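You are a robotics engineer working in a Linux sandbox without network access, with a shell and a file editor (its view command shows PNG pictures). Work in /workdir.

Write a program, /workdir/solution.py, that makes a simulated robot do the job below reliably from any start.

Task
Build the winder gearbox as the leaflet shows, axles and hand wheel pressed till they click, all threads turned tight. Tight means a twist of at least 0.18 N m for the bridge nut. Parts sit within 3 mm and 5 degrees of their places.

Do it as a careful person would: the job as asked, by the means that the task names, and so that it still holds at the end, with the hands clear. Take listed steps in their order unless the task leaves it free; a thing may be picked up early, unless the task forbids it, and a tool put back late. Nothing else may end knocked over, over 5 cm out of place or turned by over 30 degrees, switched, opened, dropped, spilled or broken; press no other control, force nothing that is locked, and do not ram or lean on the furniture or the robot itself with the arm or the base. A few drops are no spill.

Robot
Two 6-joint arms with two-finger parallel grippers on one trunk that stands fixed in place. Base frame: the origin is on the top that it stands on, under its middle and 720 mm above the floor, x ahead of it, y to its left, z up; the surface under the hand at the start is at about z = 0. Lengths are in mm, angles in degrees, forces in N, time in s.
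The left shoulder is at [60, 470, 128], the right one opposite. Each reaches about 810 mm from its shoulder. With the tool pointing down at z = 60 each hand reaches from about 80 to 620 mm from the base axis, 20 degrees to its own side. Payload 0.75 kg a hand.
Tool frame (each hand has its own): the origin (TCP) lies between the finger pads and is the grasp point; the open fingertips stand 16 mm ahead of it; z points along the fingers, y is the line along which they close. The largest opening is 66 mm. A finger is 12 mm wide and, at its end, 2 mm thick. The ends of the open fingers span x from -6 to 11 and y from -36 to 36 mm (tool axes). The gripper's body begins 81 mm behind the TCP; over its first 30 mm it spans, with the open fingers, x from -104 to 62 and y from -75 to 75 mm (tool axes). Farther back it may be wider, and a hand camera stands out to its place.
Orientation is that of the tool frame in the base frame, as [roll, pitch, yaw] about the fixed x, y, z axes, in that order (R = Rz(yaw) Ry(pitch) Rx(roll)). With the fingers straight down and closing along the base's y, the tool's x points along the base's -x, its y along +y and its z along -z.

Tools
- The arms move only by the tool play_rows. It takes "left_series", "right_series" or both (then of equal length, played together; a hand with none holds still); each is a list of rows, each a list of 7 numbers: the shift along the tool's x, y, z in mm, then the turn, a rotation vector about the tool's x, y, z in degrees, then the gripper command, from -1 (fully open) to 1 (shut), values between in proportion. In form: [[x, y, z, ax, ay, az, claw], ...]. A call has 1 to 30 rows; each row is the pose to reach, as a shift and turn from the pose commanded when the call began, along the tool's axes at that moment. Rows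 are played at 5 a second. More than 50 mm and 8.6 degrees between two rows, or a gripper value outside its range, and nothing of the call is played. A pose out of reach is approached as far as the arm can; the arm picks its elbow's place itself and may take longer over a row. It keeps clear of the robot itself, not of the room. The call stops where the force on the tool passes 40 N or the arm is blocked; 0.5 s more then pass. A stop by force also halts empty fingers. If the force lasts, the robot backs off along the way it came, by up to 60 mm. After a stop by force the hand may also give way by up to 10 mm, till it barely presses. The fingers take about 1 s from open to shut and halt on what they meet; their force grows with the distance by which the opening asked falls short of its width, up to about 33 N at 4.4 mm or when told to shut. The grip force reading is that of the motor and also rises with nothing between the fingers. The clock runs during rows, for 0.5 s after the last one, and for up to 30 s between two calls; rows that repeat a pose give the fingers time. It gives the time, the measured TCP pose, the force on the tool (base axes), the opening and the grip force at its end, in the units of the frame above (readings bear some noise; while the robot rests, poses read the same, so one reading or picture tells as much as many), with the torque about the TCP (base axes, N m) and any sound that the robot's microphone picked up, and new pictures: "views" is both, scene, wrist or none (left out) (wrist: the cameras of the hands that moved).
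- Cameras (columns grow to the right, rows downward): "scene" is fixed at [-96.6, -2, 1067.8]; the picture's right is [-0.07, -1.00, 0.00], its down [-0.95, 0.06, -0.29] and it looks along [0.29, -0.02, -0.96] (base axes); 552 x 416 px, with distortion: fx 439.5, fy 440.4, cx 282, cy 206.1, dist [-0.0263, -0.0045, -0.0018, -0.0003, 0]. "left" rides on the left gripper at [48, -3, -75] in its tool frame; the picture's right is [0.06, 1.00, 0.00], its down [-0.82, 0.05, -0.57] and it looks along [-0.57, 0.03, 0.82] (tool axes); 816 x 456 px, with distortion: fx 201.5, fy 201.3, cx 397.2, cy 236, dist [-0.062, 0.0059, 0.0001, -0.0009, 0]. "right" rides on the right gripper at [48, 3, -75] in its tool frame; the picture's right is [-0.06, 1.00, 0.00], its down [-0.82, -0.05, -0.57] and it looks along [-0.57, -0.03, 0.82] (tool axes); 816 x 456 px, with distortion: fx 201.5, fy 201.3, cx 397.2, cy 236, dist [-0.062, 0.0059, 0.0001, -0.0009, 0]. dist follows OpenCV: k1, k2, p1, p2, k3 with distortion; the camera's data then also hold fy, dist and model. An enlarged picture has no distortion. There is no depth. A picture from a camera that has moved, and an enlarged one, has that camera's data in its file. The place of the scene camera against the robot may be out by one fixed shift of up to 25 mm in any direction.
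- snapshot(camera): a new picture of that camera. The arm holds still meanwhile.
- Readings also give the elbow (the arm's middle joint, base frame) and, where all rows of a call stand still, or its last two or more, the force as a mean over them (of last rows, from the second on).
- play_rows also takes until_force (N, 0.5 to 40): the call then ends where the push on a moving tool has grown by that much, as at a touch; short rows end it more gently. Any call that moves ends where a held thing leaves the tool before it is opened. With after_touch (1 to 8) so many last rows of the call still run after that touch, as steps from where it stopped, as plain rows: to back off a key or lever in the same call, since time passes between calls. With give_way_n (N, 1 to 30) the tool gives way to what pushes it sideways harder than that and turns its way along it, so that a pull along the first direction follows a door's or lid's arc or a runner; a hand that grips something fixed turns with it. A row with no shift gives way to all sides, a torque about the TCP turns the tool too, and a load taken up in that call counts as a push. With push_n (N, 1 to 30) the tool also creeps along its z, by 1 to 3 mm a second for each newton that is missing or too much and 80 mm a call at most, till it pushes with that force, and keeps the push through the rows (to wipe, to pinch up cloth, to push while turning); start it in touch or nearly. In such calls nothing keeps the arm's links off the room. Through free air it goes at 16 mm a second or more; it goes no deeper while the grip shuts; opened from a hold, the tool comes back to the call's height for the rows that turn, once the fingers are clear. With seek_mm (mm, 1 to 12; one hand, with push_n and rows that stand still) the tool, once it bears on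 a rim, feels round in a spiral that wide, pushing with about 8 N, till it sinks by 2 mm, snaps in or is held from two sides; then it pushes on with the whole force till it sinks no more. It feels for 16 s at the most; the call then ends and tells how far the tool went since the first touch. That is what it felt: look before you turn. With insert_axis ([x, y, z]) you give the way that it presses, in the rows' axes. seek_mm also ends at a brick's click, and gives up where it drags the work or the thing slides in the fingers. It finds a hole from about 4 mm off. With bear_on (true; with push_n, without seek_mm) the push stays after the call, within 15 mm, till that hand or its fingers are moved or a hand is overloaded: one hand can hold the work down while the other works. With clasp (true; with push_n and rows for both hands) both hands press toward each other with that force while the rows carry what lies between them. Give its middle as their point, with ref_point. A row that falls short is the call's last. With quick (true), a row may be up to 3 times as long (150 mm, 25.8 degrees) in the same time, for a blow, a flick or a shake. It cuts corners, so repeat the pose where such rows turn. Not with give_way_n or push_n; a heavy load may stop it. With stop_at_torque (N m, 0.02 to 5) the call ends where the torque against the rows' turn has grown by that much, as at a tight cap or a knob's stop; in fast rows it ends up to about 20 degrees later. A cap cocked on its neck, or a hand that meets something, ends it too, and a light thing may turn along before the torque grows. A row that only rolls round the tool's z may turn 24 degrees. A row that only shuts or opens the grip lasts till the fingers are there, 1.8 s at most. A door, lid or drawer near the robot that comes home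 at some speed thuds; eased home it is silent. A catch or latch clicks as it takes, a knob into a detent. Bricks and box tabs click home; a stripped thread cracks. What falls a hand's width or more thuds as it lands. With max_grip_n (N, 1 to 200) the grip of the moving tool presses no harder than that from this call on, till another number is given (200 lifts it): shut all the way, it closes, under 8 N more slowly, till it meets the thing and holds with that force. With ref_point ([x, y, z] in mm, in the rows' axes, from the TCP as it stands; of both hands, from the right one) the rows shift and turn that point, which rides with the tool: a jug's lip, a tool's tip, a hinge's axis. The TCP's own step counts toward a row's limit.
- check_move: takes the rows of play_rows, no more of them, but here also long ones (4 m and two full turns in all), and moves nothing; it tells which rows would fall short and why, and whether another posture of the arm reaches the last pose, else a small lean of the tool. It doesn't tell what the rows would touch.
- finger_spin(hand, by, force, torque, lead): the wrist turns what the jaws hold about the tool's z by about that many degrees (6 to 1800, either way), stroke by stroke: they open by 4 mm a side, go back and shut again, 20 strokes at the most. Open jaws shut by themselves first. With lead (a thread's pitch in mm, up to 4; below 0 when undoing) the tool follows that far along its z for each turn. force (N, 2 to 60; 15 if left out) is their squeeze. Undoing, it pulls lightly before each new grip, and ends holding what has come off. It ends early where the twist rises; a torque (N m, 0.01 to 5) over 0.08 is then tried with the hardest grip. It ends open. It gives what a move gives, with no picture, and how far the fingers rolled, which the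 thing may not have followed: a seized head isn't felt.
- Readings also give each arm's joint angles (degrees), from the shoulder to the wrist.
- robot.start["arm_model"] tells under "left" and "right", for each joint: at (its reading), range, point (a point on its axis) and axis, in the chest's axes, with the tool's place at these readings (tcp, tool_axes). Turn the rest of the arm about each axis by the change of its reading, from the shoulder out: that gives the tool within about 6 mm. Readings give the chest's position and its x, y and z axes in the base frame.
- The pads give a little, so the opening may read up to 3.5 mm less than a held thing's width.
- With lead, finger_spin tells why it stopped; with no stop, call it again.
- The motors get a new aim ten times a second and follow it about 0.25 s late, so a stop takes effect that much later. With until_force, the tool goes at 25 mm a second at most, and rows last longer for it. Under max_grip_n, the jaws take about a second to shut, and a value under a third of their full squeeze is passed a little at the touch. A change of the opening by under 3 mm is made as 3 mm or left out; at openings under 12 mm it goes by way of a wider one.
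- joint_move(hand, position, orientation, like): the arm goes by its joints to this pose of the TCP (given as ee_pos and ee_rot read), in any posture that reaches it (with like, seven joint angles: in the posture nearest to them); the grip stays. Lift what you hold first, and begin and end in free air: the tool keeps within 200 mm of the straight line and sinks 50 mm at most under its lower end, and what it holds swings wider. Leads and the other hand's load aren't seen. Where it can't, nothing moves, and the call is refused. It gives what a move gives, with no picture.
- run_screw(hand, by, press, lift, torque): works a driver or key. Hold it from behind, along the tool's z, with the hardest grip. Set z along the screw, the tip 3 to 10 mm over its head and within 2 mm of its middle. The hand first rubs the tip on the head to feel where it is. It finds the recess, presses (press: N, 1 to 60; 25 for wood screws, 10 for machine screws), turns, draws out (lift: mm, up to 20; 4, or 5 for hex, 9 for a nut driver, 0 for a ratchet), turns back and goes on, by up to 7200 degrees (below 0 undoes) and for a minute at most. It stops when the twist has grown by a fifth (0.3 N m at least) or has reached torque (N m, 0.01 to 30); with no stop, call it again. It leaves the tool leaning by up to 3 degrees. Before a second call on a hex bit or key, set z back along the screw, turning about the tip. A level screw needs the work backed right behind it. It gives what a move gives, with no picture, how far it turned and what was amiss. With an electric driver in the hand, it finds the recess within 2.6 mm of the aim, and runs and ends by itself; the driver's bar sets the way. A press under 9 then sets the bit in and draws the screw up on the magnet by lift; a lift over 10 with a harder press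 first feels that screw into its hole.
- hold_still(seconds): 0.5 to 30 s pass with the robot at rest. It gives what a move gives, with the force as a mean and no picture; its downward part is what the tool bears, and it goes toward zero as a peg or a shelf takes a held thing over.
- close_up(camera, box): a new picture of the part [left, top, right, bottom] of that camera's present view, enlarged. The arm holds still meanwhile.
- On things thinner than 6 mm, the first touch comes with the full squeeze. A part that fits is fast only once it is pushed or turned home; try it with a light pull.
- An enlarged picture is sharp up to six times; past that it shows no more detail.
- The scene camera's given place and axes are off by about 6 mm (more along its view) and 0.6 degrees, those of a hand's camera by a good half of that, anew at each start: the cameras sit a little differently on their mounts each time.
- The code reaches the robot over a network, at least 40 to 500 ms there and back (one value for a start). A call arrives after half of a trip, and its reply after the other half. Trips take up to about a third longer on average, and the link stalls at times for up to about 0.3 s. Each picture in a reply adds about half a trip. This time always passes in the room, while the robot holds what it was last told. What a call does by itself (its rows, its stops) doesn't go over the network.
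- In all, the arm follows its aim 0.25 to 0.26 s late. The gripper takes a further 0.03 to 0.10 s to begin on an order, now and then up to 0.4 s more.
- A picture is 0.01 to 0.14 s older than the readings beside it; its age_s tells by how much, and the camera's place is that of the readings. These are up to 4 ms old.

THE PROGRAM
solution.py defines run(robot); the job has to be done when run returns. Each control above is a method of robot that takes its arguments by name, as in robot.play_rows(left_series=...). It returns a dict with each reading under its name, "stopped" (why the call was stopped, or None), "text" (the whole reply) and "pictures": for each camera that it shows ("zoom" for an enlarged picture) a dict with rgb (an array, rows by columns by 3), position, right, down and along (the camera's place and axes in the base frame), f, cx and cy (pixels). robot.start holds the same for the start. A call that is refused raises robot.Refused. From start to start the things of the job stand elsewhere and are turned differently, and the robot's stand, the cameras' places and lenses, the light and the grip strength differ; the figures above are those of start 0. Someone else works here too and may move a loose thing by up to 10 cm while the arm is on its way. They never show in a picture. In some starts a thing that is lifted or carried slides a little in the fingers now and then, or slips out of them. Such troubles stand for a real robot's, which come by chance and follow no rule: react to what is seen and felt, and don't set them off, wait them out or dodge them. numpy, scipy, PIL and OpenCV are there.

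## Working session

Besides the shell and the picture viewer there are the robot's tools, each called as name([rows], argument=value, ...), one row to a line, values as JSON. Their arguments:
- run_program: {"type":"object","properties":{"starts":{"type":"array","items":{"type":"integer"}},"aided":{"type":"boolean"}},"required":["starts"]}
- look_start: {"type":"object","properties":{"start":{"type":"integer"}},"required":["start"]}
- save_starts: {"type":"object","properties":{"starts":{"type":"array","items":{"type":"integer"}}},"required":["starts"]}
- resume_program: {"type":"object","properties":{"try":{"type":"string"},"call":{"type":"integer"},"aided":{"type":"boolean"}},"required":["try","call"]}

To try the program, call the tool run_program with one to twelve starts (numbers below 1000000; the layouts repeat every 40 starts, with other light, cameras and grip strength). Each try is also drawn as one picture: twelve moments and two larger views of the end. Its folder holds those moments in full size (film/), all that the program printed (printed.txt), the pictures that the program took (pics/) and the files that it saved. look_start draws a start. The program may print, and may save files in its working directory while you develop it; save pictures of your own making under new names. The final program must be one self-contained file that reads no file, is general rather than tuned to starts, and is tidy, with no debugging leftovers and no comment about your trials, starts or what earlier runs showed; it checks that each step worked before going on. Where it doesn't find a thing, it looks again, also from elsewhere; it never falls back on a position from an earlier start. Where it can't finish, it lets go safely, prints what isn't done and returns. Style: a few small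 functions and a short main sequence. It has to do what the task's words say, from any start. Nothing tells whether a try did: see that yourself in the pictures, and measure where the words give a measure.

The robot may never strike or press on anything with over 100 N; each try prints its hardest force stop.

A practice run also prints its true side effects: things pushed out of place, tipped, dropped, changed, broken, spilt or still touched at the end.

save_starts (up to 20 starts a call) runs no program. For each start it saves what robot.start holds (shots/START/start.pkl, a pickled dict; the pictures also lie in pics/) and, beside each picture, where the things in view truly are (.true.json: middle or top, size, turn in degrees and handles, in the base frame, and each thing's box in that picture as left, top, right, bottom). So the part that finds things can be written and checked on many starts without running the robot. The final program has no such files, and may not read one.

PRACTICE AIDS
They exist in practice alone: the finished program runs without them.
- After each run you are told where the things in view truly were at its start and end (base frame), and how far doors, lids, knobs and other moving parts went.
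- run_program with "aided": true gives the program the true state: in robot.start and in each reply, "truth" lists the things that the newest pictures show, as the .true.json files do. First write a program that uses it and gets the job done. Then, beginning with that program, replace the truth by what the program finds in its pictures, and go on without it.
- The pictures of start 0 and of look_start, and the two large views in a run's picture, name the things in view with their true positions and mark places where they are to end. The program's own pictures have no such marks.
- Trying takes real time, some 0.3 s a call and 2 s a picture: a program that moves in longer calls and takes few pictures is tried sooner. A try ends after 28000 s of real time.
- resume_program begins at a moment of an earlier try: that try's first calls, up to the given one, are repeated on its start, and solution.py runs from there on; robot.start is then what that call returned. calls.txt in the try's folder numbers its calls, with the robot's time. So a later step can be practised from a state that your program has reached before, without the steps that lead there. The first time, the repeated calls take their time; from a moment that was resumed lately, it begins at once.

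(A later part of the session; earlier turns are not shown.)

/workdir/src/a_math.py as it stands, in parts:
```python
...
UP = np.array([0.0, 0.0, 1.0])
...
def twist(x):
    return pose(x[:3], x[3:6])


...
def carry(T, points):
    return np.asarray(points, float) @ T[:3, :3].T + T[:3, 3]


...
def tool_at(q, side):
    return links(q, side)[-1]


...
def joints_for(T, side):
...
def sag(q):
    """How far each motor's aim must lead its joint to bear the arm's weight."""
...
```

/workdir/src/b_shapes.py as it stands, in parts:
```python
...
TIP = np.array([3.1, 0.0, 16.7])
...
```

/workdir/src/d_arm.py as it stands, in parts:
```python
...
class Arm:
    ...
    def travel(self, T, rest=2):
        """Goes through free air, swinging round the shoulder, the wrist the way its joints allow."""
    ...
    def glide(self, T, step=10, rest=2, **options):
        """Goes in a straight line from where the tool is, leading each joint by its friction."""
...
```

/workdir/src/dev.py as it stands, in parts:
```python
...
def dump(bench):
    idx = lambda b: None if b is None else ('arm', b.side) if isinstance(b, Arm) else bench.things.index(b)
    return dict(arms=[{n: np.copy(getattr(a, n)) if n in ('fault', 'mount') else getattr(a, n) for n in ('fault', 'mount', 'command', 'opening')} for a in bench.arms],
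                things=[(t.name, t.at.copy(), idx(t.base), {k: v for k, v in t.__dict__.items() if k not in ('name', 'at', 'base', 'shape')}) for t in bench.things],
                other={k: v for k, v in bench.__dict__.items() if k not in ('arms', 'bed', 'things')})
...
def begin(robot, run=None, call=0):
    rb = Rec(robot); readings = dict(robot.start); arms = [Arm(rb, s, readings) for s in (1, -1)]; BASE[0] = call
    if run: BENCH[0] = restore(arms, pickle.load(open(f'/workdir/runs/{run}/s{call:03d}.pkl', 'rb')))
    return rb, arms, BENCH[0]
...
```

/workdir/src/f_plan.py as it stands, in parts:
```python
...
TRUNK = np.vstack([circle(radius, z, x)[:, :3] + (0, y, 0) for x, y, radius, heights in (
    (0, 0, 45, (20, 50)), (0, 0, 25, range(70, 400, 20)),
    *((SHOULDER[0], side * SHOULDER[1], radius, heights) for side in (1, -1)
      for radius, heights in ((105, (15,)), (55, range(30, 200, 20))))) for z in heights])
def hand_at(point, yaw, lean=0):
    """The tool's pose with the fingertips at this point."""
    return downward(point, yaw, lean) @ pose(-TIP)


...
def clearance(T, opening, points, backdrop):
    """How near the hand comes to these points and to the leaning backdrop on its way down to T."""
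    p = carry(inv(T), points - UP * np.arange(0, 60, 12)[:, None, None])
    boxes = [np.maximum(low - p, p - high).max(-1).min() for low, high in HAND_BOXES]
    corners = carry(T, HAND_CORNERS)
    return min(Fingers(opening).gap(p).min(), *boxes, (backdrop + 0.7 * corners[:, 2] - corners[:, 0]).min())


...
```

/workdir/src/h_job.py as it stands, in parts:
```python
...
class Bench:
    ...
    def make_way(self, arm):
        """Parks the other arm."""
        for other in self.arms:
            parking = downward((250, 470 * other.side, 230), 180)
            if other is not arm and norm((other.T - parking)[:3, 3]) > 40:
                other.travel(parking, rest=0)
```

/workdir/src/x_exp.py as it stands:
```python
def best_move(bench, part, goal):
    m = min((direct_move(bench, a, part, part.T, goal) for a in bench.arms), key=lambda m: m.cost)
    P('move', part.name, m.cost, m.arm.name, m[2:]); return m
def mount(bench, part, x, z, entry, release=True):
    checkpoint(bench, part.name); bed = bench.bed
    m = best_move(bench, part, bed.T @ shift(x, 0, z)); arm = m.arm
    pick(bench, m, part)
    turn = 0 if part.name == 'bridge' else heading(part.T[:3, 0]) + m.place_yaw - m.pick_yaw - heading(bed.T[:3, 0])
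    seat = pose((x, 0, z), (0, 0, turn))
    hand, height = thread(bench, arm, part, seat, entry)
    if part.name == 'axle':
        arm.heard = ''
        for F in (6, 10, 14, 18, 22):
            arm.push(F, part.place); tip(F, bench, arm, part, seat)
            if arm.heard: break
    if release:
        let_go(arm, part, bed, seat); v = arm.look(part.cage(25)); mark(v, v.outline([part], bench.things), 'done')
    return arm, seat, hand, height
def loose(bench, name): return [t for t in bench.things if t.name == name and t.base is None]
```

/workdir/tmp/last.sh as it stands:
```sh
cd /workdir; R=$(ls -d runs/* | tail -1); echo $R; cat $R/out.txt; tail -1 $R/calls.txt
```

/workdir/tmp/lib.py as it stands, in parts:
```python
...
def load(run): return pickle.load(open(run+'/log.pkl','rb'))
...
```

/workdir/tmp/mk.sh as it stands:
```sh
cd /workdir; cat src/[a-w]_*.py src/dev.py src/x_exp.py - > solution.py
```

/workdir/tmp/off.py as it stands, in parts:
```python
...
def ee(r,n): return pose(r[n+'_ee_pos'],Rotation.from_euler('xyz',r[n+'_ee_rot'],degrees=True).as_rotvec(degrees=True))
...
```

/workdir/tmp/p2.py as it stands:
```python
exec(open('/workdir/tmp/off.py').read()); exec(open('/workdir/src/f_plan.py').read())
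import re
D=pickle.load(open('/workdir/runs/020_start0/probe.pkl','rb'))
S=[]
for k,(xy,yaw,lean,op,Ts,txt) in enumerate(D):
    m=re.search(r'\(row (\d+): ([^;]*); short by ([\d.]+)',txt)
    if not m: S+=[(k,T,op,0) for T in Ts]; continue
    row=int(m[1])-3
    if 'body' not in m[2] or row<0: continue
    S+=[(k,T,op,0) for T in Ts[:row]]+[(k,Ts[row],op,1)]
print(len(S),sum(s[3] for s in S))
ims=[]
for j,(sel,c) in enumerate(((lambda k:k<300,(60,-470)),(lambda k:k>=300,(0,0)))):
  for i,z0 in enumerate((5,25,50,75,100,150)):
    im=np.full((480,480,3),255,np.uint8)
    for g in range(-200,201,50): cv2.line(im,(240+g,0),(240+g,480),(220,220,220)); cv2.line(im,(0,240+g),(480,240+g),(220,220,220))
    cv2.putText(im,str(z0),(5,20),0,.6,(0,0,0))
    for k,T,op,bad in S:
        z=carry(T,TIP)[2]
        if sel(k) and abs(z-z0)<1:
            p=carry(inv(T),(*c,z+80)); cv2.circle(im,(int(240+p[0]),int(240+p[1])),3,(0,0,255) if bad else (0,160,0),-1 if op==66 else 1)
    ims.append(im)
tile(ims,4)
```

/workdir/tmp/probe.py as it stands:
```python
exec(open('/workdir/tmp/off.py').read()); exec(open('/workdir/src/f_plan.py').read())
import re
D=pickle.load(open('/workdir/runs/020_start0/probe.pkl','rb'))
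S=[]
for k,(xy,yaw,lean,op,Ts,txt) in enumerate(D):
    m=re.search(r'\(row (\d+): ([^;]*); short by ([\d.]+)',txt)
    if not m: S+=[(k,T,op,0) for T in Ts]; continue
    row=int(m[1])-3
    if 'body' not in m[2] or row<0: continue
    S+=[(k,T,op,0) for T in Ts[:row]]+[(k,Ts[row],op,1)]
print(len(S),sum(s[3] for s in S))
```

View /workdir/tmp/a.png

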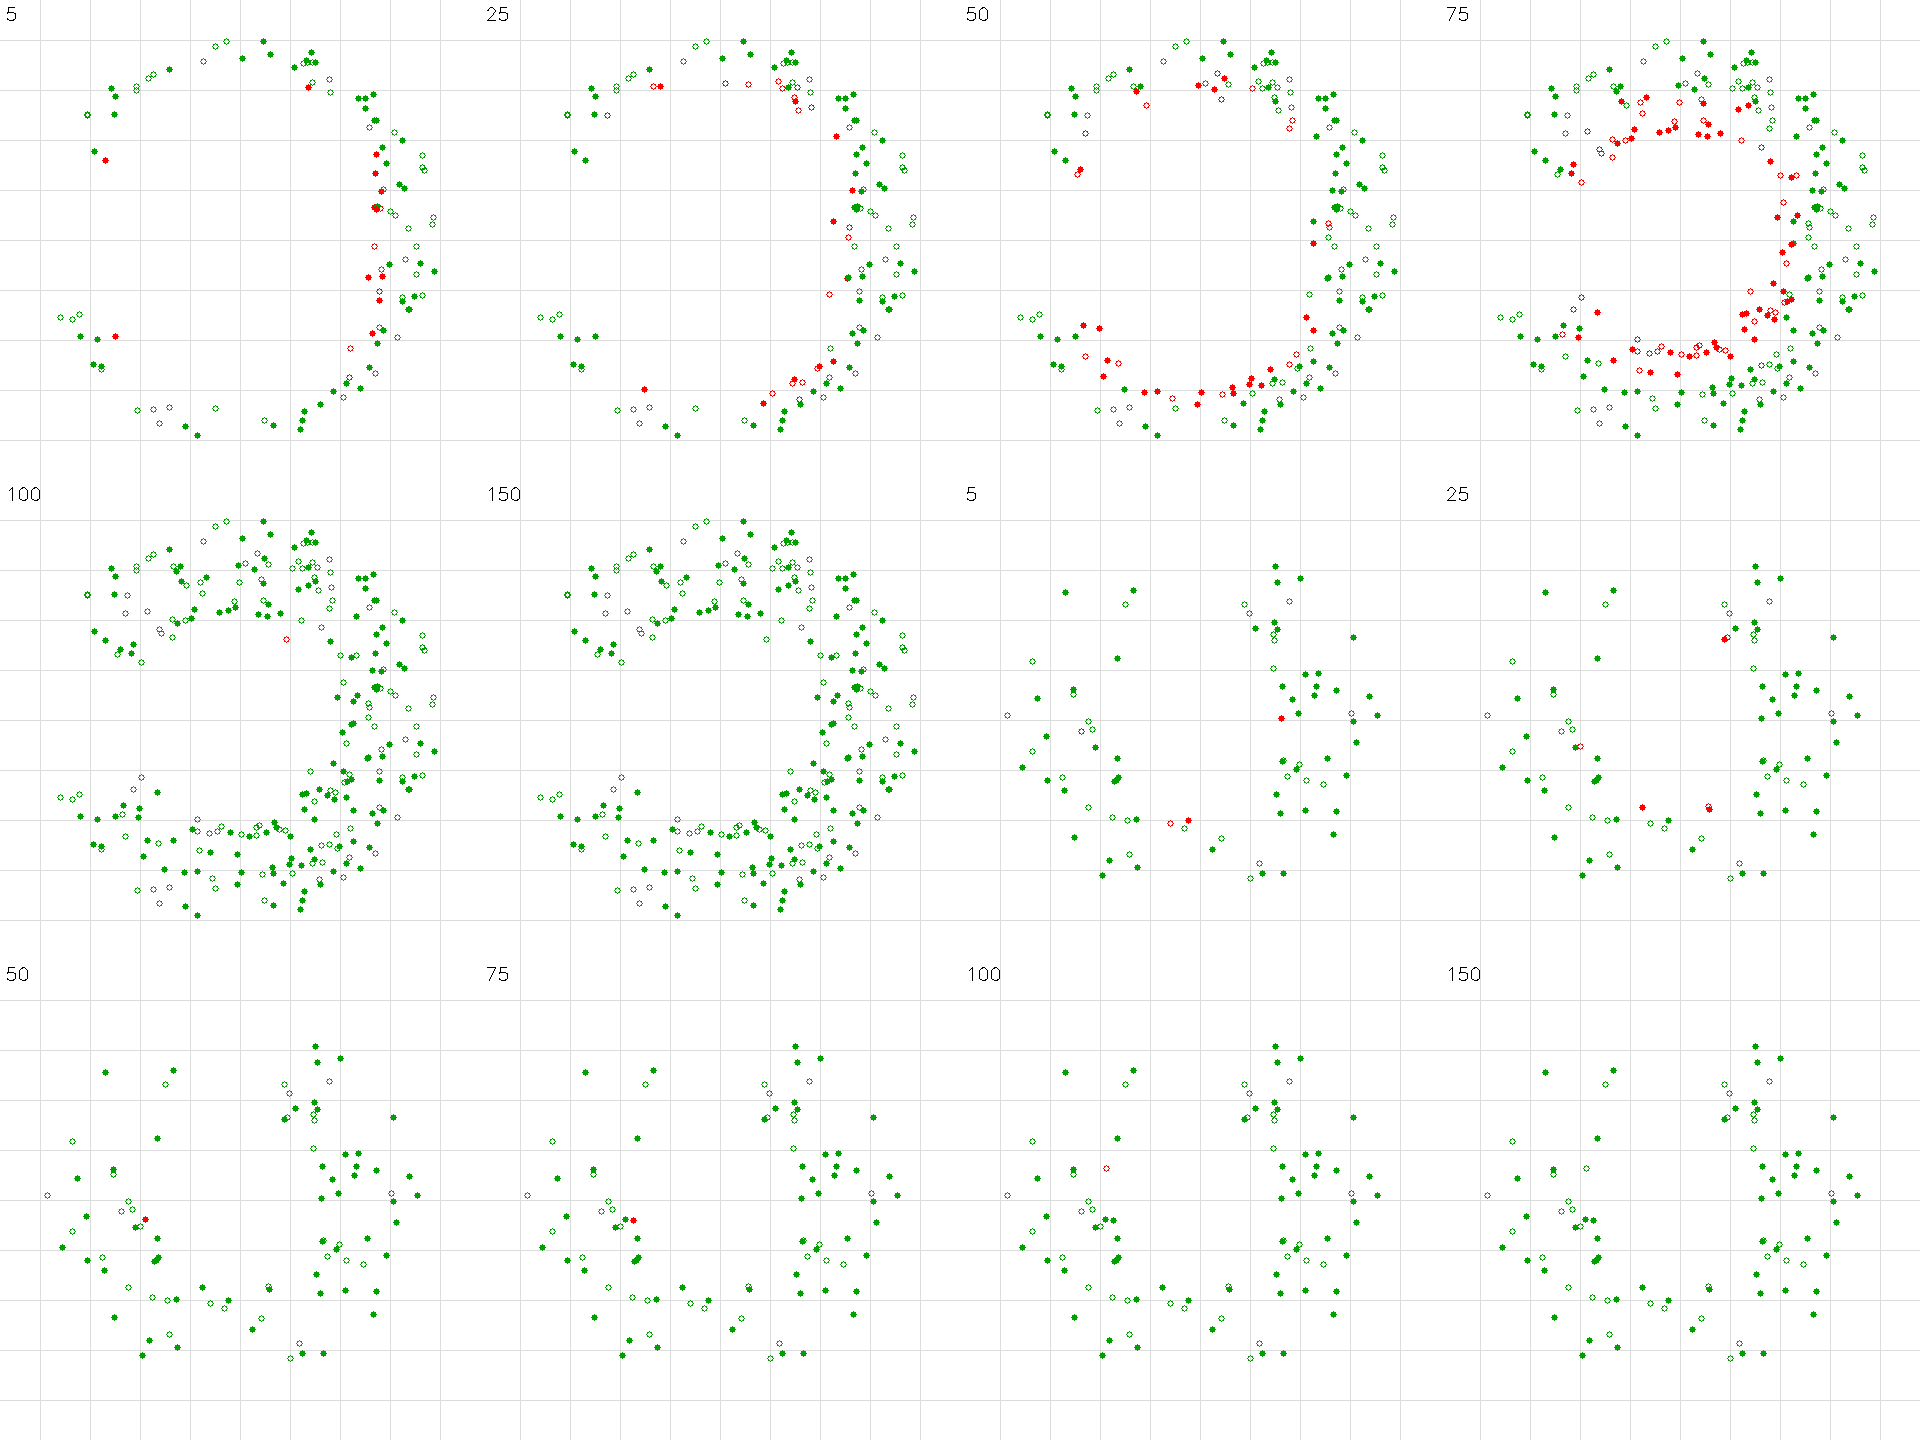

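```bash
cd /workdir; cat tmp/probe.py - > tmp/p2.py <<'EOF'
from scipy.optimize import minimize
def fpts(w):
    P=[]
    for b in np.arange(0,97,4):
        for x in np.linspace(np.interp(b,(0,70),(TIP[0]-5,-29)),np.interp(b,(0,54,70),(TIP[0]+5,20,30)),3):
            for y in (0.105*b,np.interp(b,(0,56,96),(2,26,30))):
                for s in (1,-1): P.append((x,s*(w/2+y),TIP[2]-b))
    return np.array(P)
B=[s for s in S if s[0]<300 and carry(s[1],TIP)[2]<110]; y=np.array([s[3] for s in B])
for mode in ('cur','row'):
  W=np.array([carry(s[1],fpts(66 if mode=='cur' else s[2]))-(60,-470,0) for s in B])
  r=norm(W[...,:2],axis=2); bx=abs(W[...,:2]).max(2); z=W[...,2]
  for nm,f,x0 in (('cyl',lambda p:np.maximum(r-p[0],z-p[1]).min(1),(110,80)),('box',lambda p:np.maximum(bx-p[0],z-p[1]).min(1),(100,80)),
      ('cone',lambda p:np.maximum(r-p[0]+p[2]*z/100,z-p[1]).min(1),(120,80,10)),
      ('oct',lambda p:np.maximum(np.maximum(bx-p[0],abs(W[...,:2]).sum(2)/1.414-p[2]),z-p[1]).min(1),(110,80,110))):
    L=lambda p:np.logaddexp(0,f(p)*(2*y-1)/2).sum()
    o=minimize(L,x0,method='Nelder-Mead'); d=f(o.x); print(mode,nm,o.x,round(o.fun),((d<0)!=y).sum(),np.sort(d[y==1])[-5:],np.sort(d[y==0])[:5])
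for k,T,op,bad in S:
    if k>=300 and bad: print(carry(T,TIP),D[k][1:4], 'clear',clearance(T,66,TRUNK,999))
print(np.sort([clearance(T,66,TRUNK,999) for k,T,op,bad in S if k>=300 and not bad])[:20])
EOF
python3 tmp/p2.py
```

```text
1751 183
cur cyl [109.95  87.77] 96 41 [ 3.5   3.51  3.7   4.36 10.85] [-5.73 -4.96 -4.48 -4.46 -4.31]
cur box [92.83 91.93] 273 99 [ 9.88 10.3  10.5  18.71 19.04] [-9.05 -8.78 -8.39 -8.25 -7.86]
cur cone [ 94.52  88.05 -17.71] 95 39 [ 3.11  3.28  3.5   4.15 10.57] [-4.82 -4.76 -3.88 -3.38 -3.23]
cur oct [105.46  86.87 109.34] 109 43 [ 3.13  3.98  6.08  6.41 11.76] [-7.8  -6.86 -6.73 -5.87 -5.72]
row cyl [114.54  87.09] 157 58 [ 9.05  9.55 11.54 12.49 13.69] [-7.26 -6.09 -5.23 -4.2  -3.79]
row box [98.1  90.36] 352 117 [13.77 14.53 15.64 16.85 17.51] [-15.03 -13.09 -12.45 -12.23 -12.13]
row cone [ 47.36  86.55 -78.86] 142 59 [ 6.36  7.02  8.4   8.9  12.07] [-5.55 -3.62 -3.55 -3.03 -2.5 ]
row oct [109.31  88.03 113.33] 154 63 [ 9.51  9.71 10.59 10.8  13.55] [-8.46 -6.02 -5.03 -3.8  -3.44]
[90.27 15.07 75.  ] (356.2882349995424, np.int64(0), np.int64(66)) clear -22.971830870744416
[91.89 -8.84 25.  ] (283.4793041255839, np.int64(8), np.int64(66)) clear -7.83624409686486
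[104.83 -62.26   5.  ] (323.79529771451996, np.int64(0), np.int64(28)) clear -23.818387925597023
[ 25.08 -97.94   5.  ] (190.02904018454322, np.int64(16), np.int64(66)) clear 0.813961417084883
[ 63.99 -79.13 100.  ] (327.05829957569824, np.int64(0), np.int64(28)) clear -18.375578356779755
[88.62 62.47  5.  ] (322.8982711163738, np.int64(0), np.int64(28)) clear 3.2774203902251173
[87.28 23.59 25.  ] (132.68057981418852, np.int64(0), np.int64(66)) clear -6.724921627845262
[85.88 51.   25.  ] (154.82865928232383, np.int64(8), np.int64(28)) clear -7.030765651875782
[ 99.75 -34.91  25.  ] (326.4614486601476, np.int64(0), np.int64(28)) clear -23.792744356003634
[95.37 28.98 25.  ] (257.1886724221874, np.int64(16), np.int64(28)) clear -12.81197413891637
[ 72.28 -68.75  50.  ] (305.0816208030653, np.int64(0), np.int64(66)) clear -22.455505823132587
[ 88.15 -31.38  25.  ] (233.96516086261025, np.int64(0), np.int64(66)) clear -8.61829701821128
[ 86.42 -26.96   5.  ] (161.59924630580258, np.int64(8), np.int64(66)) clear -10.007413999949847
[-24.48 -24.34 -24.2  -24.2  -24.06 -24.06 -23.82 -23.82 -23.82 -23.82 -23.82 -23.79 -23.79 -23.79 -23.79 -22.97 -22.97 -22.46 -22.46 -22.46]
```

```bash
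cd /workdir; cat > tmp/p3.py <<'EOF'
exec(open('/workdir/tmp/off.py').read())
def leads(run,base,side=1):
    L=pickle.load(open(f'/workdir/runs/{run}/log.pkl','rb')); st=pickle.load(open(f'/workdir/runs/{run}/s{base:03d}.pkl','rb'))
    nm='left' if side>0 else 'right'; cmd=st['arms'][side<0]['command']; q0=joints_for(ee(L[0][2],nm),side); out=[]
    for i,(c,k,r) in enumerate(L):
        if c=='play_rows' and nm+'_series' in k:
            rows=k[nm+'_series']; cmd=joints_for(tool_at(cmd,side)@twist(np.array(rows[-1][:6])),side); q=joints_for(ee(r,nm),side)
            out.append((i+base,len(rows),q,q-q0,cmd-sag(q)-q,tool_at(q,side)[:3,3]-tool_at(q0,side)[:3,3])); q0=q
    return out
if __name__=='__main__':
  for n,m,q,dq,lead,dp in leads('017_start0',31):
    if dp[2]<-6 and norm(dp[:2])<6: print(n,m,'q',q[:3].round(0),'dz %.0f'%dp[2],'dq',dq,'lead',lead)
EOF
python3 tmp/p3.py
```

```text
35 6 q [-39.   6. 108.] dz -24 dq [-0.43  1.57  2.87  0.07 -4.38  0.33] lead [-0.21  0.85  0.3  -0.15  0.06  0.31]
37 7 q [-39.  10. 112.] dz -46 dq [ 0.    4.35  4.02 -0.09 -8.16 -0.48] lead [ 0.31  0.55  0.48 -0.13 -0.04  0.06]
42 7 q [-75.  37.  65.] dz -72 dq [ -0.     2.87   8.92   0.22 -11.33  -0.27] lead [ 0.12  0.86  0.26 -0.19  0.   -0.26]
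45 3 q [-75.  37.  65.] dz -10 dq [ 0.01  0.97  0.17 -0.39 -0.52  0.33] lead [ 0.01  0.51  0.35 -0.07 -0.53  0.27]
74 6 q [-34.   2. 113.] dz -22 dq [ 0.53  0.85  3.5  -0.   -4.6   0.82] lead [ 0.23  0.76  0.31 -0.01  0.12 -0.12]
76 7 q [-34.   7. 117.] dz -45 dq [-0.1   4.3   4.2   0.03 -8.56 -0.54] lead [-0.42  0.79  0.37  0.03  0.1  -0.37]
81 7 q [-73.  30.  76.] dz -73 dq [ -0.11   3.62   8.14   0.2  -11.32  -0.09] lead [-0.43  0.71  0.62  0.05 -0.23 -0.39]
84 4 q [-73.  30.  77.] dz -10 dq [ 0.    0.74  0.74  0.47 -0.36 -0.53] lead [-0.38  0.62  0.49 -0.07 -0.09 -0.18]
90 6 q [-73.  31.  78.] dz -10 dq [ 0.02  0.72  0.74 -0.17 -1.63  0.01] lead [-0.12  0.54  0.66  0.02 -0.28 -0.16]
99 6 q [-28.  -1. 117.] dz -22 dq [ 0.41  0.88  3.59 -0.19 -4.76  0.89] lead [ 0.32  0.77  0.29 -0.15  0.05 -0.07]
101 7 q [-28.   4. 122.] dz -47 dq [ 0.01  4.8   4.33  0.12 -8.66 -0.67] lead [-0.08  0.57  0.23  0.1  -0.16 -0.13]
107 7 q [-71.  23.  87.] dz -72 dq [  0.01   3.75   8.39  -0.   -11.96  -0.1 ] lead [-0.14  1.13 -0.14  0.07  0.25 -0.42]
110 3 q [-71.  24.  88.] dz -9 dq [-0.04  0.68  0.77 -0.01 -1.46  0.  ] lead [-0.21  1.05 -0.13  0.18  0.33 -0.1 ]
116 6 q [-71.  25.  88.] dz -9 dq [ 0.01  0.68  0.65  0.21 -1.29  0.14] lead [-0.05  0.72  0.6   0.24 -0.36 -0.02]
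125 6 q [-22.  -4. 121.] dz -23 dq [ 0.47  1.    3.66 -0.07 -4.79  0.49] lead [ 0.38  0.96  0.28 -0.18 -0.07  0.34]
127 7 q [-22.   1. 125.] dz -46 dq [-0.06  5.    4.15  0.08 -8.78 -0.22] lead [ 0.02  0.72  0.55 -0.09 -0.48 -0.09]
132 7 q [-69.  18.  95.] dz -72 dq [ -0.09   4.69   7.38  -0.15 -11.73  -0.37] lead [-0.39  0.93  0.12 -0.02  0.09 -0.15]
135 3 q [-69.  19.  96.] dz -8 dq [ 0.01  0.59  0.79  0.12 -1.32  0.08] lead [-0.25  0.94  0.18  0.01 -0.03  0.49]
138 6 q [-69.  20.  97.] dz -8 dq [ 0.01  0.74  0.47 -0.05 -0.99  0.15] lead [-0.01  0.71  0.66 -0.13 -0.5   0.22]
150 7 q [-15.  -1. 127.] dz -45 dq [ 0.04  5.05  4.29 -0.01 -9.14 -0.18] lead [ 0.21  0.58  0.56 -0.01 -0.29 -0.37]
155 7 q [-66.  13. 104.] dz -71 dq [ -0.26   4.93   7.63   0.39 -12.44   0.27] lead [-0.33  1.11 -0.13  0.07  0.3   0.29]
158 3 q [-66.  14. 104.] dz -8 dq [-0.06  1.17  0.03 -0.04 -0.86 -0.61] lead [ 0.08  0.66  0.52 -0.34 -0.29  0.09]
159 6 q [-66.  15. 105.] dz -10 dq [ 0.05  0.84  0.85 -0.17 -1.63  0.68] lead [ 0.16  0.68  0.51 -0.09 -0.29  0.11]
169 9 q [-35.  -2. 133.] dz -83 dq [  0.45   8.77   9.13   0.11 -17.58  -0.58] lead [ 0.31  0.68  0.39 -0.02  0.01 -0.09]
171 4 q [-35.  -1. 134.] dz -13 dq [ 0.04  1.81  1.13 -0.1  -2.64  0.06] lead [-0.55  0.52  0.47 -0.07 -0.22  0.35]
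176 5 q [-71.  21.  84.] dz -16 dq [-0.24  1.06  1.51  0.17 -2.45  0.27] lead [-0.35  1.03  0.12  0.07  0.05  0.29]
179 4 q [-71.  22.  84.] dz -8 dq [-0.01  0.8   0.39 -0.02 -1.06 -0.18] lead [-0.05  0.78  0.55 -0.16 -0.2  -0.43]
180 6 q [-71.  23.  85.] dz -10 dq [ 0.02  0.6   0.97  0.02 -1.35  0.05] lead [-0.04  0.74  0.58 -0.13 -0.42 -0.34]
181 9 q [-71.  26.  89.] dz -50 dq [-0.01  3.75  4.07 -0.03 -7.61 -0.14] lead [-0.07  0.81  0.86 -0.07 -0.98 -0.4 ]
188 8 q [-23.  -8. 137.] dz -76 dq [  0.4    7.93   9.07  -0.05 -16.59  -0.26] lead [ 0.41  0.54  0.54 -0.1  -0.33 -0.11]
190 4 q [-23.  -6. 139.] dz -15 dq [-0.14  1.95  1.68  0.13 -3.81 -0.37] lead [-0.25  0.81  0.39 -0.11 -0.26  0.18]
195 5 q [-74.  28.  73.] dz -17 dq [-0.26  1.19  1.29  0.2  -2.13  0.06] lead [-0.23  0.73  0.36 -0.06 -0.07  0.47]
198 3 q [-74.  28.  74.] dz -7 dq [ 0.01  0.34  0.88 -0.27 -1.43  0.3 ] lead [ 0.41  0.88  0.29 -0.05  0.06  0.12]
230 6 q [-74.  28.  75.] dz -9 dq [ 0.    0.44  1.07  0.13 -1.71 -0.2 ] lead [-0.1   0.59  0.6  -0.22 -0.24 -0.1 ]
231 9 q [-74.  31.  79.] dz -49 dq [ 0.01  3.04  4.56  0.01 -7.51 -0.05] lead [-0.11  0.75  0.92 -0.41 -0.8   0.28]
238 8 q [-76.  -5. 131.] dz -66 dq [ -0.14   6.42   7.74   0.04 -14.26   0.03] lead [-0.    0.84  0.32  0.07  0.02  0.17]
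240 4 q [-76.  -3. 133.] dz -18 dq [ 0.05  2.45  1.37 -0.09 -3.42  0.07] lead [-0.06  0.53  0.59  0.13 -0.33 -0.38]
245 5 q [-75.  36.  57.] dz -16 dq [ 0.01  0.94  1.52 -0.1  -2.32  0.48] lead [-0.09  0.57  0.88 -0.02 -0.21  0.31]
248 4 q [-75.  36.  59.] dz -8 dq [-0.    0.11  1.33  0.12 -1.37  0.02] lead [-0.05  0.31  0.96  0.01 -0.38 -0.18]
250 5 q [-75.  36.  60.] dz -11 dq [ 0.01  0.36  1.38 -0.05 -1.41  0.36] lead [-0.05  0.42  0.53 -0.13 -0.44  0.21]
251 9 q [-75.  38.  66.] dz -47 dq [-0.01  1.98  5.64 -0.07 -8.13 -0.  ] lead [-0.07  0.75  0.82  0.03 -0.54 -0.51]
```

```bash
cd /workdir; sh tmp/mk.sh <<'EOF'
@guarded
def run(robot):
    rb, arms, bench = begin(robot, '017_start0', 31); rng = np.random.default_rng(0); data = []
    for A in arms:
        bench.make_way(A)
        for r, z, lean in ((330, 125, 0), (400, 95, 0), (450, 100, 0), (500, 110, 0), (525, 95, 0), (590, 110, 16)):
            a = np.radians(-65 * A.side); p = np.array([60 + r * np.cos(a), 470 * A.side + r * np.sin(a), z]); yaw = 180 - 80 * A.side
            for rep in range(3):
                A.travel(hand_at(p + UP * 20 + [*rng.normal(0, 25, 2), 0] * np.array(r < 520), yaw, lean), rest=0); A.travel(hand_at(p + UP * 25, yaw, lean), rest=0)
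                A.glide(hand_at(p + UP * 15, yaw, lean), step=25, rest=3); p = p + [*rng.normal(0, 0.7, 2), 0]
                for h in (9, 4.5, 0, -4.5):
                    T = hand_at(p + UP * h, yaw, lean); q0 = A.q; A.glide(T, step=(1.5, 2.5, 5)[rep], rest=1)
                    data.append((A.side, r, rep, h, joints_for(A.T, A.side) - joints_for(T, A.side), A.q - q0, A.command - sag(A.q) - A.q, carry(A.T, TIP) - p - UP * h))
    pickle.dump(data, open('probe.pkl', 'wb'))
EOF
```

```text
(no output)
```

resume_program(try="017_start0", call=31, aided=true)

```text
start 0: the program ran to its end; ended at 502 s after 254 calls; force stops 0; side effects: none; picture: runs/021_start0/film.png
truly, at the start (base frame, mm): gearbox bed middle [213.0, 36.0, 39.0], turned -102.0 degrees; short spacer middle [295.0, 310.0, 4.0], turned 98.0 degrees; medium spacer middle [298.0, 371.0, 9.0], turned 66.0 degrees; long spacer middle [132.0, 202.0, 13.0], turned 2.0 degrees; input gear middle [182.0, -403.0, 34.0], turned -75.0 degrees; double gear middle [333.0, -167.0, 9.0], turned -42.0 degrees; double gear middle [87.0, -269.0, 9.0], turned -8.0 degrees; double gear middle [109.0, -156.0, 9.0], turned 8.0 degrees; output gear middle [277.0, -267.0, 10.0], turned 142.0 degrees; pillar middle [207.0, 362.0, 24.0], turned 174.0 degrees; pillar middle [308.0, 188.0, 24.0], turned 51.0 degrees; gearbox bridge middle [350.0, 40.0, 15.0], turned -90.0 degrees; gear axle middle [355.0, 391.0, 38.0], turned -90.0 degrees; gear axle middle [355.0, 353.0, 38.0], turned -90.0 degrees; gear axle middle [355.0, 315.0, 38.0], turned -90.0 degrees; gear axle middle [355.0, 277.0, 38.0], turned -90.0 degrees
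truly, at the end (base frame, mm): gearbox bed middle [213.0, 36.0, 39.0], turned -102.0 degrees; short spacer middle [295.0, 310.0, 4.0], turned 98.0 degrees; medium spacer middle [298.0, 371.0, 9.0], turned 66.0 degrees; long spacer middle [132.0, 202.0, 13.0], turned 2.0 degrees; input gear middle [182.0, -403.0, 34.0], turned -75.0 degrees; double gear middle [333.0, -167.0, 9.0], turned -42.0 degrees; double gear middle [87.0, -269.0, 9.0], turned -8.0 degrees; double gear middle [109.0, -156.0, 9.0], turned 8.0 degrees; output gear middle [277.0, -267.0, 10.0], turned 142.0 degrees; pillar middle [207.0, 362.0, 24.0], turned 174.0 degrees; pillar middle [308.0, 188.0, 24.0], turned 51.0 degrees; gearbox bridge middle [350.0, 40.0, 15.0], turned -90.0 degrees; gear axle middle [355.0, 391.0, 38.0], turned -90.0 degrees; gear axle middle [355.0, 353.0, 38.0], turned -90.0 degrees; gear axle middle [355.0, 315.0, 38.0], turned -90.0 degrees; gear axle middle [355.0, 277.0, 38.0], turned -90.0 degrees
```

```bash
cd /workdir; sh tmp/last.sh; python3 - <<'EOF'
import pickle,numpy as np
np.set_printoptions(suppress=True, linewidth=200, precision=2)
D=pickle.load(open('/workdir/runs/021_start0/probe.pkl','rb'))
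for d in D[12:24]+D[36:48]+D[120:132]: print(d[:4],'err',d[4],'lead',d[6],'tip',d[7])
for rep in range(3):
  for h in (9,4.5,0,-4.5):
    E=np.array([d[4] for d in D if d[2]==rep and d[3]==h]); t=np.array([d[7] for d in D if d[2]==rep and d[3]==h]); print(rep,h,E.mean(0),E.std(0),'lat',np.sqrt((t[:,:2]**2).sum(1).mean()).round(2),'z',t[:,2].mean().round(2),t[:,2].std().round(2))
EOF
```

```text
runs/021_start0
[285] ===== end t 502.30
285 502.3 s play_rows
(1, 400, 0, 9) err [-0.08 -0.13  0.02  0.21 -0.12 -0.5 ] lead [-0.27  0.73  0.48 -0.15 -0.08  0.15] tip [ 0.33 -0.28  0.79]
(1, 400, 0, 4.5) err [-0.11 -0.17  0.07  0.08 -0.09 -0.16] lead [ 0.31  0.77  0.44 -0.34 -0.11  0.51] tip [-0.43 -0.28  0.88]
(1, 400, 0, 0) err [-0.07 -0.04 -0.03 -0.09  0.12  0.06] lead [ 0.34  0.64  0.53 -0.05 -0.32  0.29] tip [-0.85 -0.11  0.43]
(1, 400, 0, -4.5) err [-0.06 -0.2   0.17  0.17 -0.19 -0.1 ] lead [ 0.23  0.8   0.33 -0.02 -0.01 -0.05] tip [0.11 0.16 0.6 ]
(1, 400, 1, 9) err [-0.06 -0.2   0.03 -0.03  0.01  0.11] lead [ 0.23  0.8   0.47 -0.09 -0.21 -0.45] tip [-0.54 -0.13  1.27]
(1, 400, 1, 4.5) err [ 0.04 -0.18  0.09  0.03 -0.2   0.11] lead [ 0.1   0.78  0.41  0.02  0.01 -0.37] tip [ 0.52 -0.14  0.76]
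(1, 400, 1, 0) err [-0.04 -0.02 -0.02  0.   -0.04 -0.23] lead [-0.06  0.62  0.52 -0.06 -0.16 -0.03] tip [-0.15 -0.36  0.21]
(1, 400, 1, -4.5) err [-0.06 -0.16 -0.02  0.16 -0.04 -0.1 ] lead [ 0.15  0.76  0.52 -0.17 -0.16  0.45] tip [ 0.31 -0.27  1.2 ]
(1, 400, 2, 9) err [-0.09 -0.11 -0.11  0.19 -0.   -0.09] lead [-0.26  0.71  0.61 -0.17 -0.2   0.25] tip [ 0.31 -0.56  1.29]
(1, 400, 2, 4.5) err [-0.07 -0.05 -0.22  0.    0.19 -0.09] lead [ 0.27  0.65  0.72 -0.25 -0.39  0.3 ] tip [-0.21 -0.63  1.4 ]
(1, 400, 2, 0) err [-0.05  0.07 -0.31 -0.01  0.17  0.05] lead [ 0.21  0.53  0.81  0.01 -0.36  0.14] tip [ 0.05 -1.11  1.01]
(1, 400, 2, -4.5) err [-0.07  0.13 -0.21  0.03  0.21  0.04] lead [ 0.19  0.47  0.71 -0.01 -0.41 -0.18] tip [-0.19 -0.43  0.17]
(1, 500, 0, 9) err [-0.04 -0.05  0.47  0.12 -0.6  -0.05] lead [ 0.12  0.56  0.03 -0.25  0.4   0.23] tip [ 0.21 -0.28 -2.04]
(1, 500, 0, 4.5) err [-0.03 -0.14  0.17 -0.19 -0.23 -0.08] lead [ 0.13  0.65  0.34 -0.02  0.03  0.21] tip [-0.8  -0.61  0.31]
(1, 500, 0, 0) err [-0.01 -0.21  0.34  0.31 -0.36 -0.02] lead [ 0.08  0.81  0.16 -0.07  0.16  0.21] tip [0.93 0.47 0.07]
(1, 500, 0, -4.5) err [-0.01 -0.19 -0.02 -0.03 -0.13 -0.04] lead [ 0.04  0.79  0.52 -0.22 -0.06  0.09] tip [ 0.12 -0.69  1.8 ]
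(1, 500, 1, 9) err [-0.12 -0.04  0.06 -0.03  0.06 -0.02] lead [ 0.39  0.64  0.44 -0.1  -0.26  0.37] tip [-1.2  -0.08  0.1 ]
(1, 500, 1, 4.5) err [-0.06 -0.06 -0.12 -0.02 -0.07  0.06] lead [ 0.33  0.56  0.62  0.06 -0.13 -0.02] tip [-0.19 -0.95  1.12]
(1, 500, 1, 0) err [-0.05 -0.06 -0.24  0.09  0.02 -0.13] lead [ 0.19  0.66  0.74 -0.07 -0.22 -0.  ] tip [ 0.31 -0.93  1.73]
(1, 500, 1, -4.5) err [-0.04 -0.01  0.16 -0.    0.01 -0.07] lead [ 0.16  0.61  0.34 -0.15 -0.21  0.37] tip [-0.6   0.52 -0.77]
(1, 500, 2, 9) err [-0.06  0.09  0.08 -0.03 -0.41  0.05] lead [ 0.41 -0.68  0.42 -0.23  0.21  0.3 ] tip [-0.04 -1.34 -1.18]
(1, 500, 2, 4.5) err [-0.01  0.01 -0.11 -0.04  0.17  0.01] lead [ 0.15 -0.    0.61  0.08 -0.37 -0.13] tip [-0.31  0.07  0.5 ]
(1, 500, 2, 0) err [-0.04 -0.1  -0.33  0.01  0.28 -0.1 ] lead [ 0.06  0.45  0.83  0.06 -0.48  0.07] tip [-0.09 -0.48  2.55]
(1, 500, 2, -4.5) err [-0.04 -0.13 -0.17  0.05 -0.07 -0.09] lead [ 0.12  0.73  0.67 -0.07 -0.13  0.32] tip [ 0.33 -1.01  2.  ]
(-1, 525, 0, 9) err [ 0.    0.13  0.25 -0.14 -0.6   0.04] lead [ 0.05 -0.72  0.25  0.01  0.4   0.01] tip [ 0.97  0.86 -2.48]
(-1, 525, 0, 4.5) err [-0.01 -0.05  0.35  0.25 -0.02  0.01] lead [ 0.01 -0.21  0.15 -0.01 -0.18 -0.09] tip [-1.32 -0.85 -1.35]
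(-1, 525, 0, 0) err [-0.05  0.    0.2  -0.26  0.06 -0.04] lead [ 0.08  0.5   0.3   0.01 -0.26  0.04] tip [ 0.83 -1.54 -1.05]
(-1, 525, 0, -4.5) err [-0.04 -0.13 -0.06  0.07 -0.08 -0.01] lead [ 0.15  0.47  0.56  0.18 -0.12  0.12] tip [0.37 0.56 1.55]
(-1, 525, 1, 9) err [-0.1   0.11  0.15 -0.05 -0.45  0.02] lead [ 0.36 -0.71  0.35  0.    0.25 -0.3 ] tip [ 1.42  0.5  -1.76]
(-1, 525, 1, 4.5) err [-0.03  0.07 -0.19 -0.07  0.02  0.02] lead [ 0.25 -0.25  0.69  0.16 -0.22 -0.07] tip [0.73 0.37 0.34]
(-1, 525, 1, 0) err [-0.03  0.04 -0.18 -0.03 -0.16 -0.03] lead [ 0.09 -0.01  0.68  0.15 -0.04 -0.01] tip [0.88 1.04 0.53]
(-1, 525, 1, -4.5) err [-0.02 -0.06 -0.08  0.08 -0.23  0.02] lead [ 0.08  0.26  0.58 -0.03  0.03  0.04] tip [0.39 1.2  0.94]
(-1, 525, 2, 9) err [-0.08  0.04  0.31 -0.05 -0.53  0.05] lead [ 0.25 -0.43  0.2   0.3   0.33 -0.24] tip [ 1.15  0.3  -1.96]
(-1, 525, 2, 4.5) err [-0.03  0.05  0.22 -0.05 -0.45  0.04] lead [ 0.22  0.04  0.28  0.14  0.25 -0.16] tip [ 0.78  0.51 -1.56]
(-1, 525, 2, 0) err [-0.04 -0.12  0.38 -0.01 -0.65 -0.  ] lead [ 0.11  0.25  0.12  0.11  0.45 -0.09] tip [ 0.73  0.69 -0.88]
(-1, 525, 2, -4.5) err [-0.03 -0.18  0.14 -0.09 -0.47  0.05] lead [ 0.11  0.78  0.36  0.12  0.28 -0.04] tip [1.09 0.91 0.89]
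0 9 [-0.04 -0.07 -0.01  0.04 -0.17 -0.08] [0.07 0.14 0.25 0.15 0.26 0.14] lat 0.83 z 0.55 1.41
0 4.5 [-0.01 -0.1   0.09 -0.04 -0.22  0.  ] [0.09 0.11 0.21 0.16 0.17 0.14] lat 0.99 z 0.26 1.02
0 0 [-0.04 -0.1   0.03  0.02 -0.13 -0.02] [0.08 0.1  0.26 0.14 0.25 0.09] lat 0.98 z 0.67 1.22
0 -4.5 [-0.02 -0.13  0.08 -0.01 -0.25  0.  ] [0.05 0.07 0.14 0.11 0.19 0.17] lat 0.95 z 0.57 0.87
1 9 [-0.06 -0.   -0.05  0.03 -0.11 -0.04] [0.05 0.16 0.22 0.06 0.23 0.12] lat 1.09 z 0.22 1.25
1 4.5 [-0.05 -0.03 -0.13  0.02 -0.07 -0.06] [0.05 0.1  0.15 0.05 0.16 0.13] lat 1.03 z 0.82 0.68
1 0 [-0.05 -0.02 -0.09 -0.01 -0.09 -0.06] [0.04 0.07 0.17 0.1  0.15 0.1 ] lat 1.18 z 0.64 0.78
1 -4.5 [-0.03 -0.07 -0.09 -0.02 -0.09  0.01] [0.04 0.06 0.16 0.08 0.17 0.06] lat 1.11 z 1.01 0.76
2 9 [-0.01 -0.1  -0.02 -0.05 -0.15  0.  ] [0.07 0.15 0.39 0.11 0.32 0.12] lat 0.94 z 0.84 1.65
2 4.5 [-0.02 -0.04 -0.14 -0.05 -0.04  0.03] [0.03 0.13 0.22 0.07 0.24 0.07] lat 0.98 z 0.99 0.93
2 0 [-0.   -0.07 -0.11 -0.04 -0.06  0.01] [0.04 0.11 0.22 0.11 0.24 0.09] lat 0.94 z 1.09 1.04
2 -4.5 [-0.01 -0.08 -0.09 -0.02 -0.14 -0.  ] [0.04 0.11 0.22 0.1  0.22 0.06] lat 1.13 z 1.16 0.68
```

```bash
cd /workdir; python3 - <<'EOF'
import pickle,numpy as np
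np.set_printoptions(suppress=True, linewidth=200, precision=2)
D=pickle.load(open('/workdir/runs/021_start0/probe.pkl','rb'))
E=np.array([d[7] for d in D]).reshape(2,6,3,4,3)
for i,s in enumerate((1,-1)):
    a=np.radians(-65*s); R=np.array([[np.cos(a),np.sin(a),0],[-np.sin(a),np.cos(a),0],[0,0,1]]); E[i]=E[i]@R.T
    for j in range(6): print(s,j,'mean',E[i,j,:,1:].mean((0,1)),'std',E[i,j,:,1:].std((0,1)))
for rep in range(3):
    X=E[:,:,rep]; print(rep,'mean',X[:,:,1:].mean((0,1,2)),'std',X[:,:,1:].std((0,1,2)),'diff',np.diff(X,axis=2)[:,:,1:].std((0,1,2)), 'half',(X[:,:,2:]-.5*X[:,:,1:3]).std((0,1,2)))
L=pickle.load(open('/workdir/runs/021_start0/log.pkl','rb'))
exec(open('/workdir/tmp/off.py').read())
for c,k,r in L[30:44]:
    print(joints_for(ee(r,'left'),1), r['left_joint angles'])
EOF
```

```text
1 0 mean [ 0.37 -0.2   0.74] std [0.24 0.2  0.22]
1 1 mean [ 0.28 -0.23  0.74] std [0.35 0.37 0.4 ]
1 2 mean [0.3  0.14 0.94] std [0.5  0.39 0.78]
1 3 mean [ 0.35 -0.2   1.04] std [0.56 0.51 1.02]
1 4 mean [0.55 0.05 0.46] std [0.37 0.51 1.53]
1 5 mean [ 0.72 -0.75  1.03] std [0.46 0.44 0.82]
-1 0 mean [ 0.76 -0.44  0.96] std [0.26 0.38 0.52]
-1 1 mean [ 1.24 -0.44  1.04] std [0.23 0.31 0.34]
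-1 2 mean [ 0.94 -0.33  0.67] std [0.31 0.4  0.66]
-1 3 mean [ 0.79 -0.24  0.56] std [0.23 0.58 0.46]
-1 4 mean [ 0.5  -0.32 -0.07] std [0.94 0.57 1.08]
-1 5 mean [ 1.26 -0.33  1.51] std [0.38 0.45 1.42]
0 mean [ 0.47 -0.24  0.5 ] std [0.59 0.57 1.06] diff [0.54 0.86 1.51] half [0.46 0.67 1.17]
1 mean [ 0.74 -0.35  0.83] std [0.57 0.48 0.76] diff [0.63 0.44 1.16] half [0.58 0.4  0.92]
2 mean [ 0.8  -0.23  1.08] std [0.42 0.4  0.9 ] diff [0.43 0.46 1.1 ] half [0.36 0.4  0.87]
[-67.21  11.    94.82  -1.4   71.4   12.72] [67.2, 11.1, 0.0, 94.7, 1.4, 71.5, -12.7]
[-65.53  10.42  94.61  -1.58  72.26  14.44] [65.6, 10.6, 0.0, 94.4, 1.6, 72.4, -14.5]
[-65.43  10.47  95.51  -1.33  70.32  14.68] [65.4, 10.6, 0.0, 95.4, 1.4, 70.4, -14.8]
[-65.43  10.57  96.3   -1.43  69.45  14.65] [65.4, 10.7, 0.0, 96.1, 1.5, 69.6, -14.8]
[-65.32  10.86  96.9   -1.37  68.44  14.65] [65.4, 11.0, 0.0, 96.7, 1.3, 68.5, -14.5]
[-65.4   11.29  97.31  -1.4   67.81  14.3 ] [65.4, 11.4, 0.0, 97.2, 1.4, 67.8, -14.4]
[-65.42  11.43  97.82  -1.23  67.02  14.43] [65.4, 11.5, 0.0, 97.7, 1.3, 67.1, -14.5]
[-64.04   5.01 101.94  -1.26  69.55  15.87] [64.0, 5.2, 0.0, 101.7, 1.3, 69.7, -16.0]
[-64.98   9.2   94.45  -1.34  72.55  14.69] [65.0, 9.3, 0.0, 94.3, 1.3, 72.6, -14.7]
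[-65.21  10.27  95.47  -1.41  70.58  14.43] [65.2, 10.4, 0.0, 95.3, 1.4, 70.7, -14.4]
[-65.5   10.6   96.26  -1.21  69.41  14.4 ] [65.5, 10.7, 0.0, 96.1, 1.2, 69.5, -14.4]
[-65.47  10.92  96.69  -1.4   68.81  14.4 ] [65.5, 11.0, 0.0, 96.5, 1.4, 68.9, -14.4]
[-65.46  11.31  97.13  -1.41  67.98  14.54] [65.5, 11.4, 0.0, 97.0, 1.4, 68.1, -14.5]
[-65.48  11.64  97.73  -1.37  67.24  14.53] [65.5, 11.7, 0.0, 97.6, 1.4, 67.3, -14.5]
```

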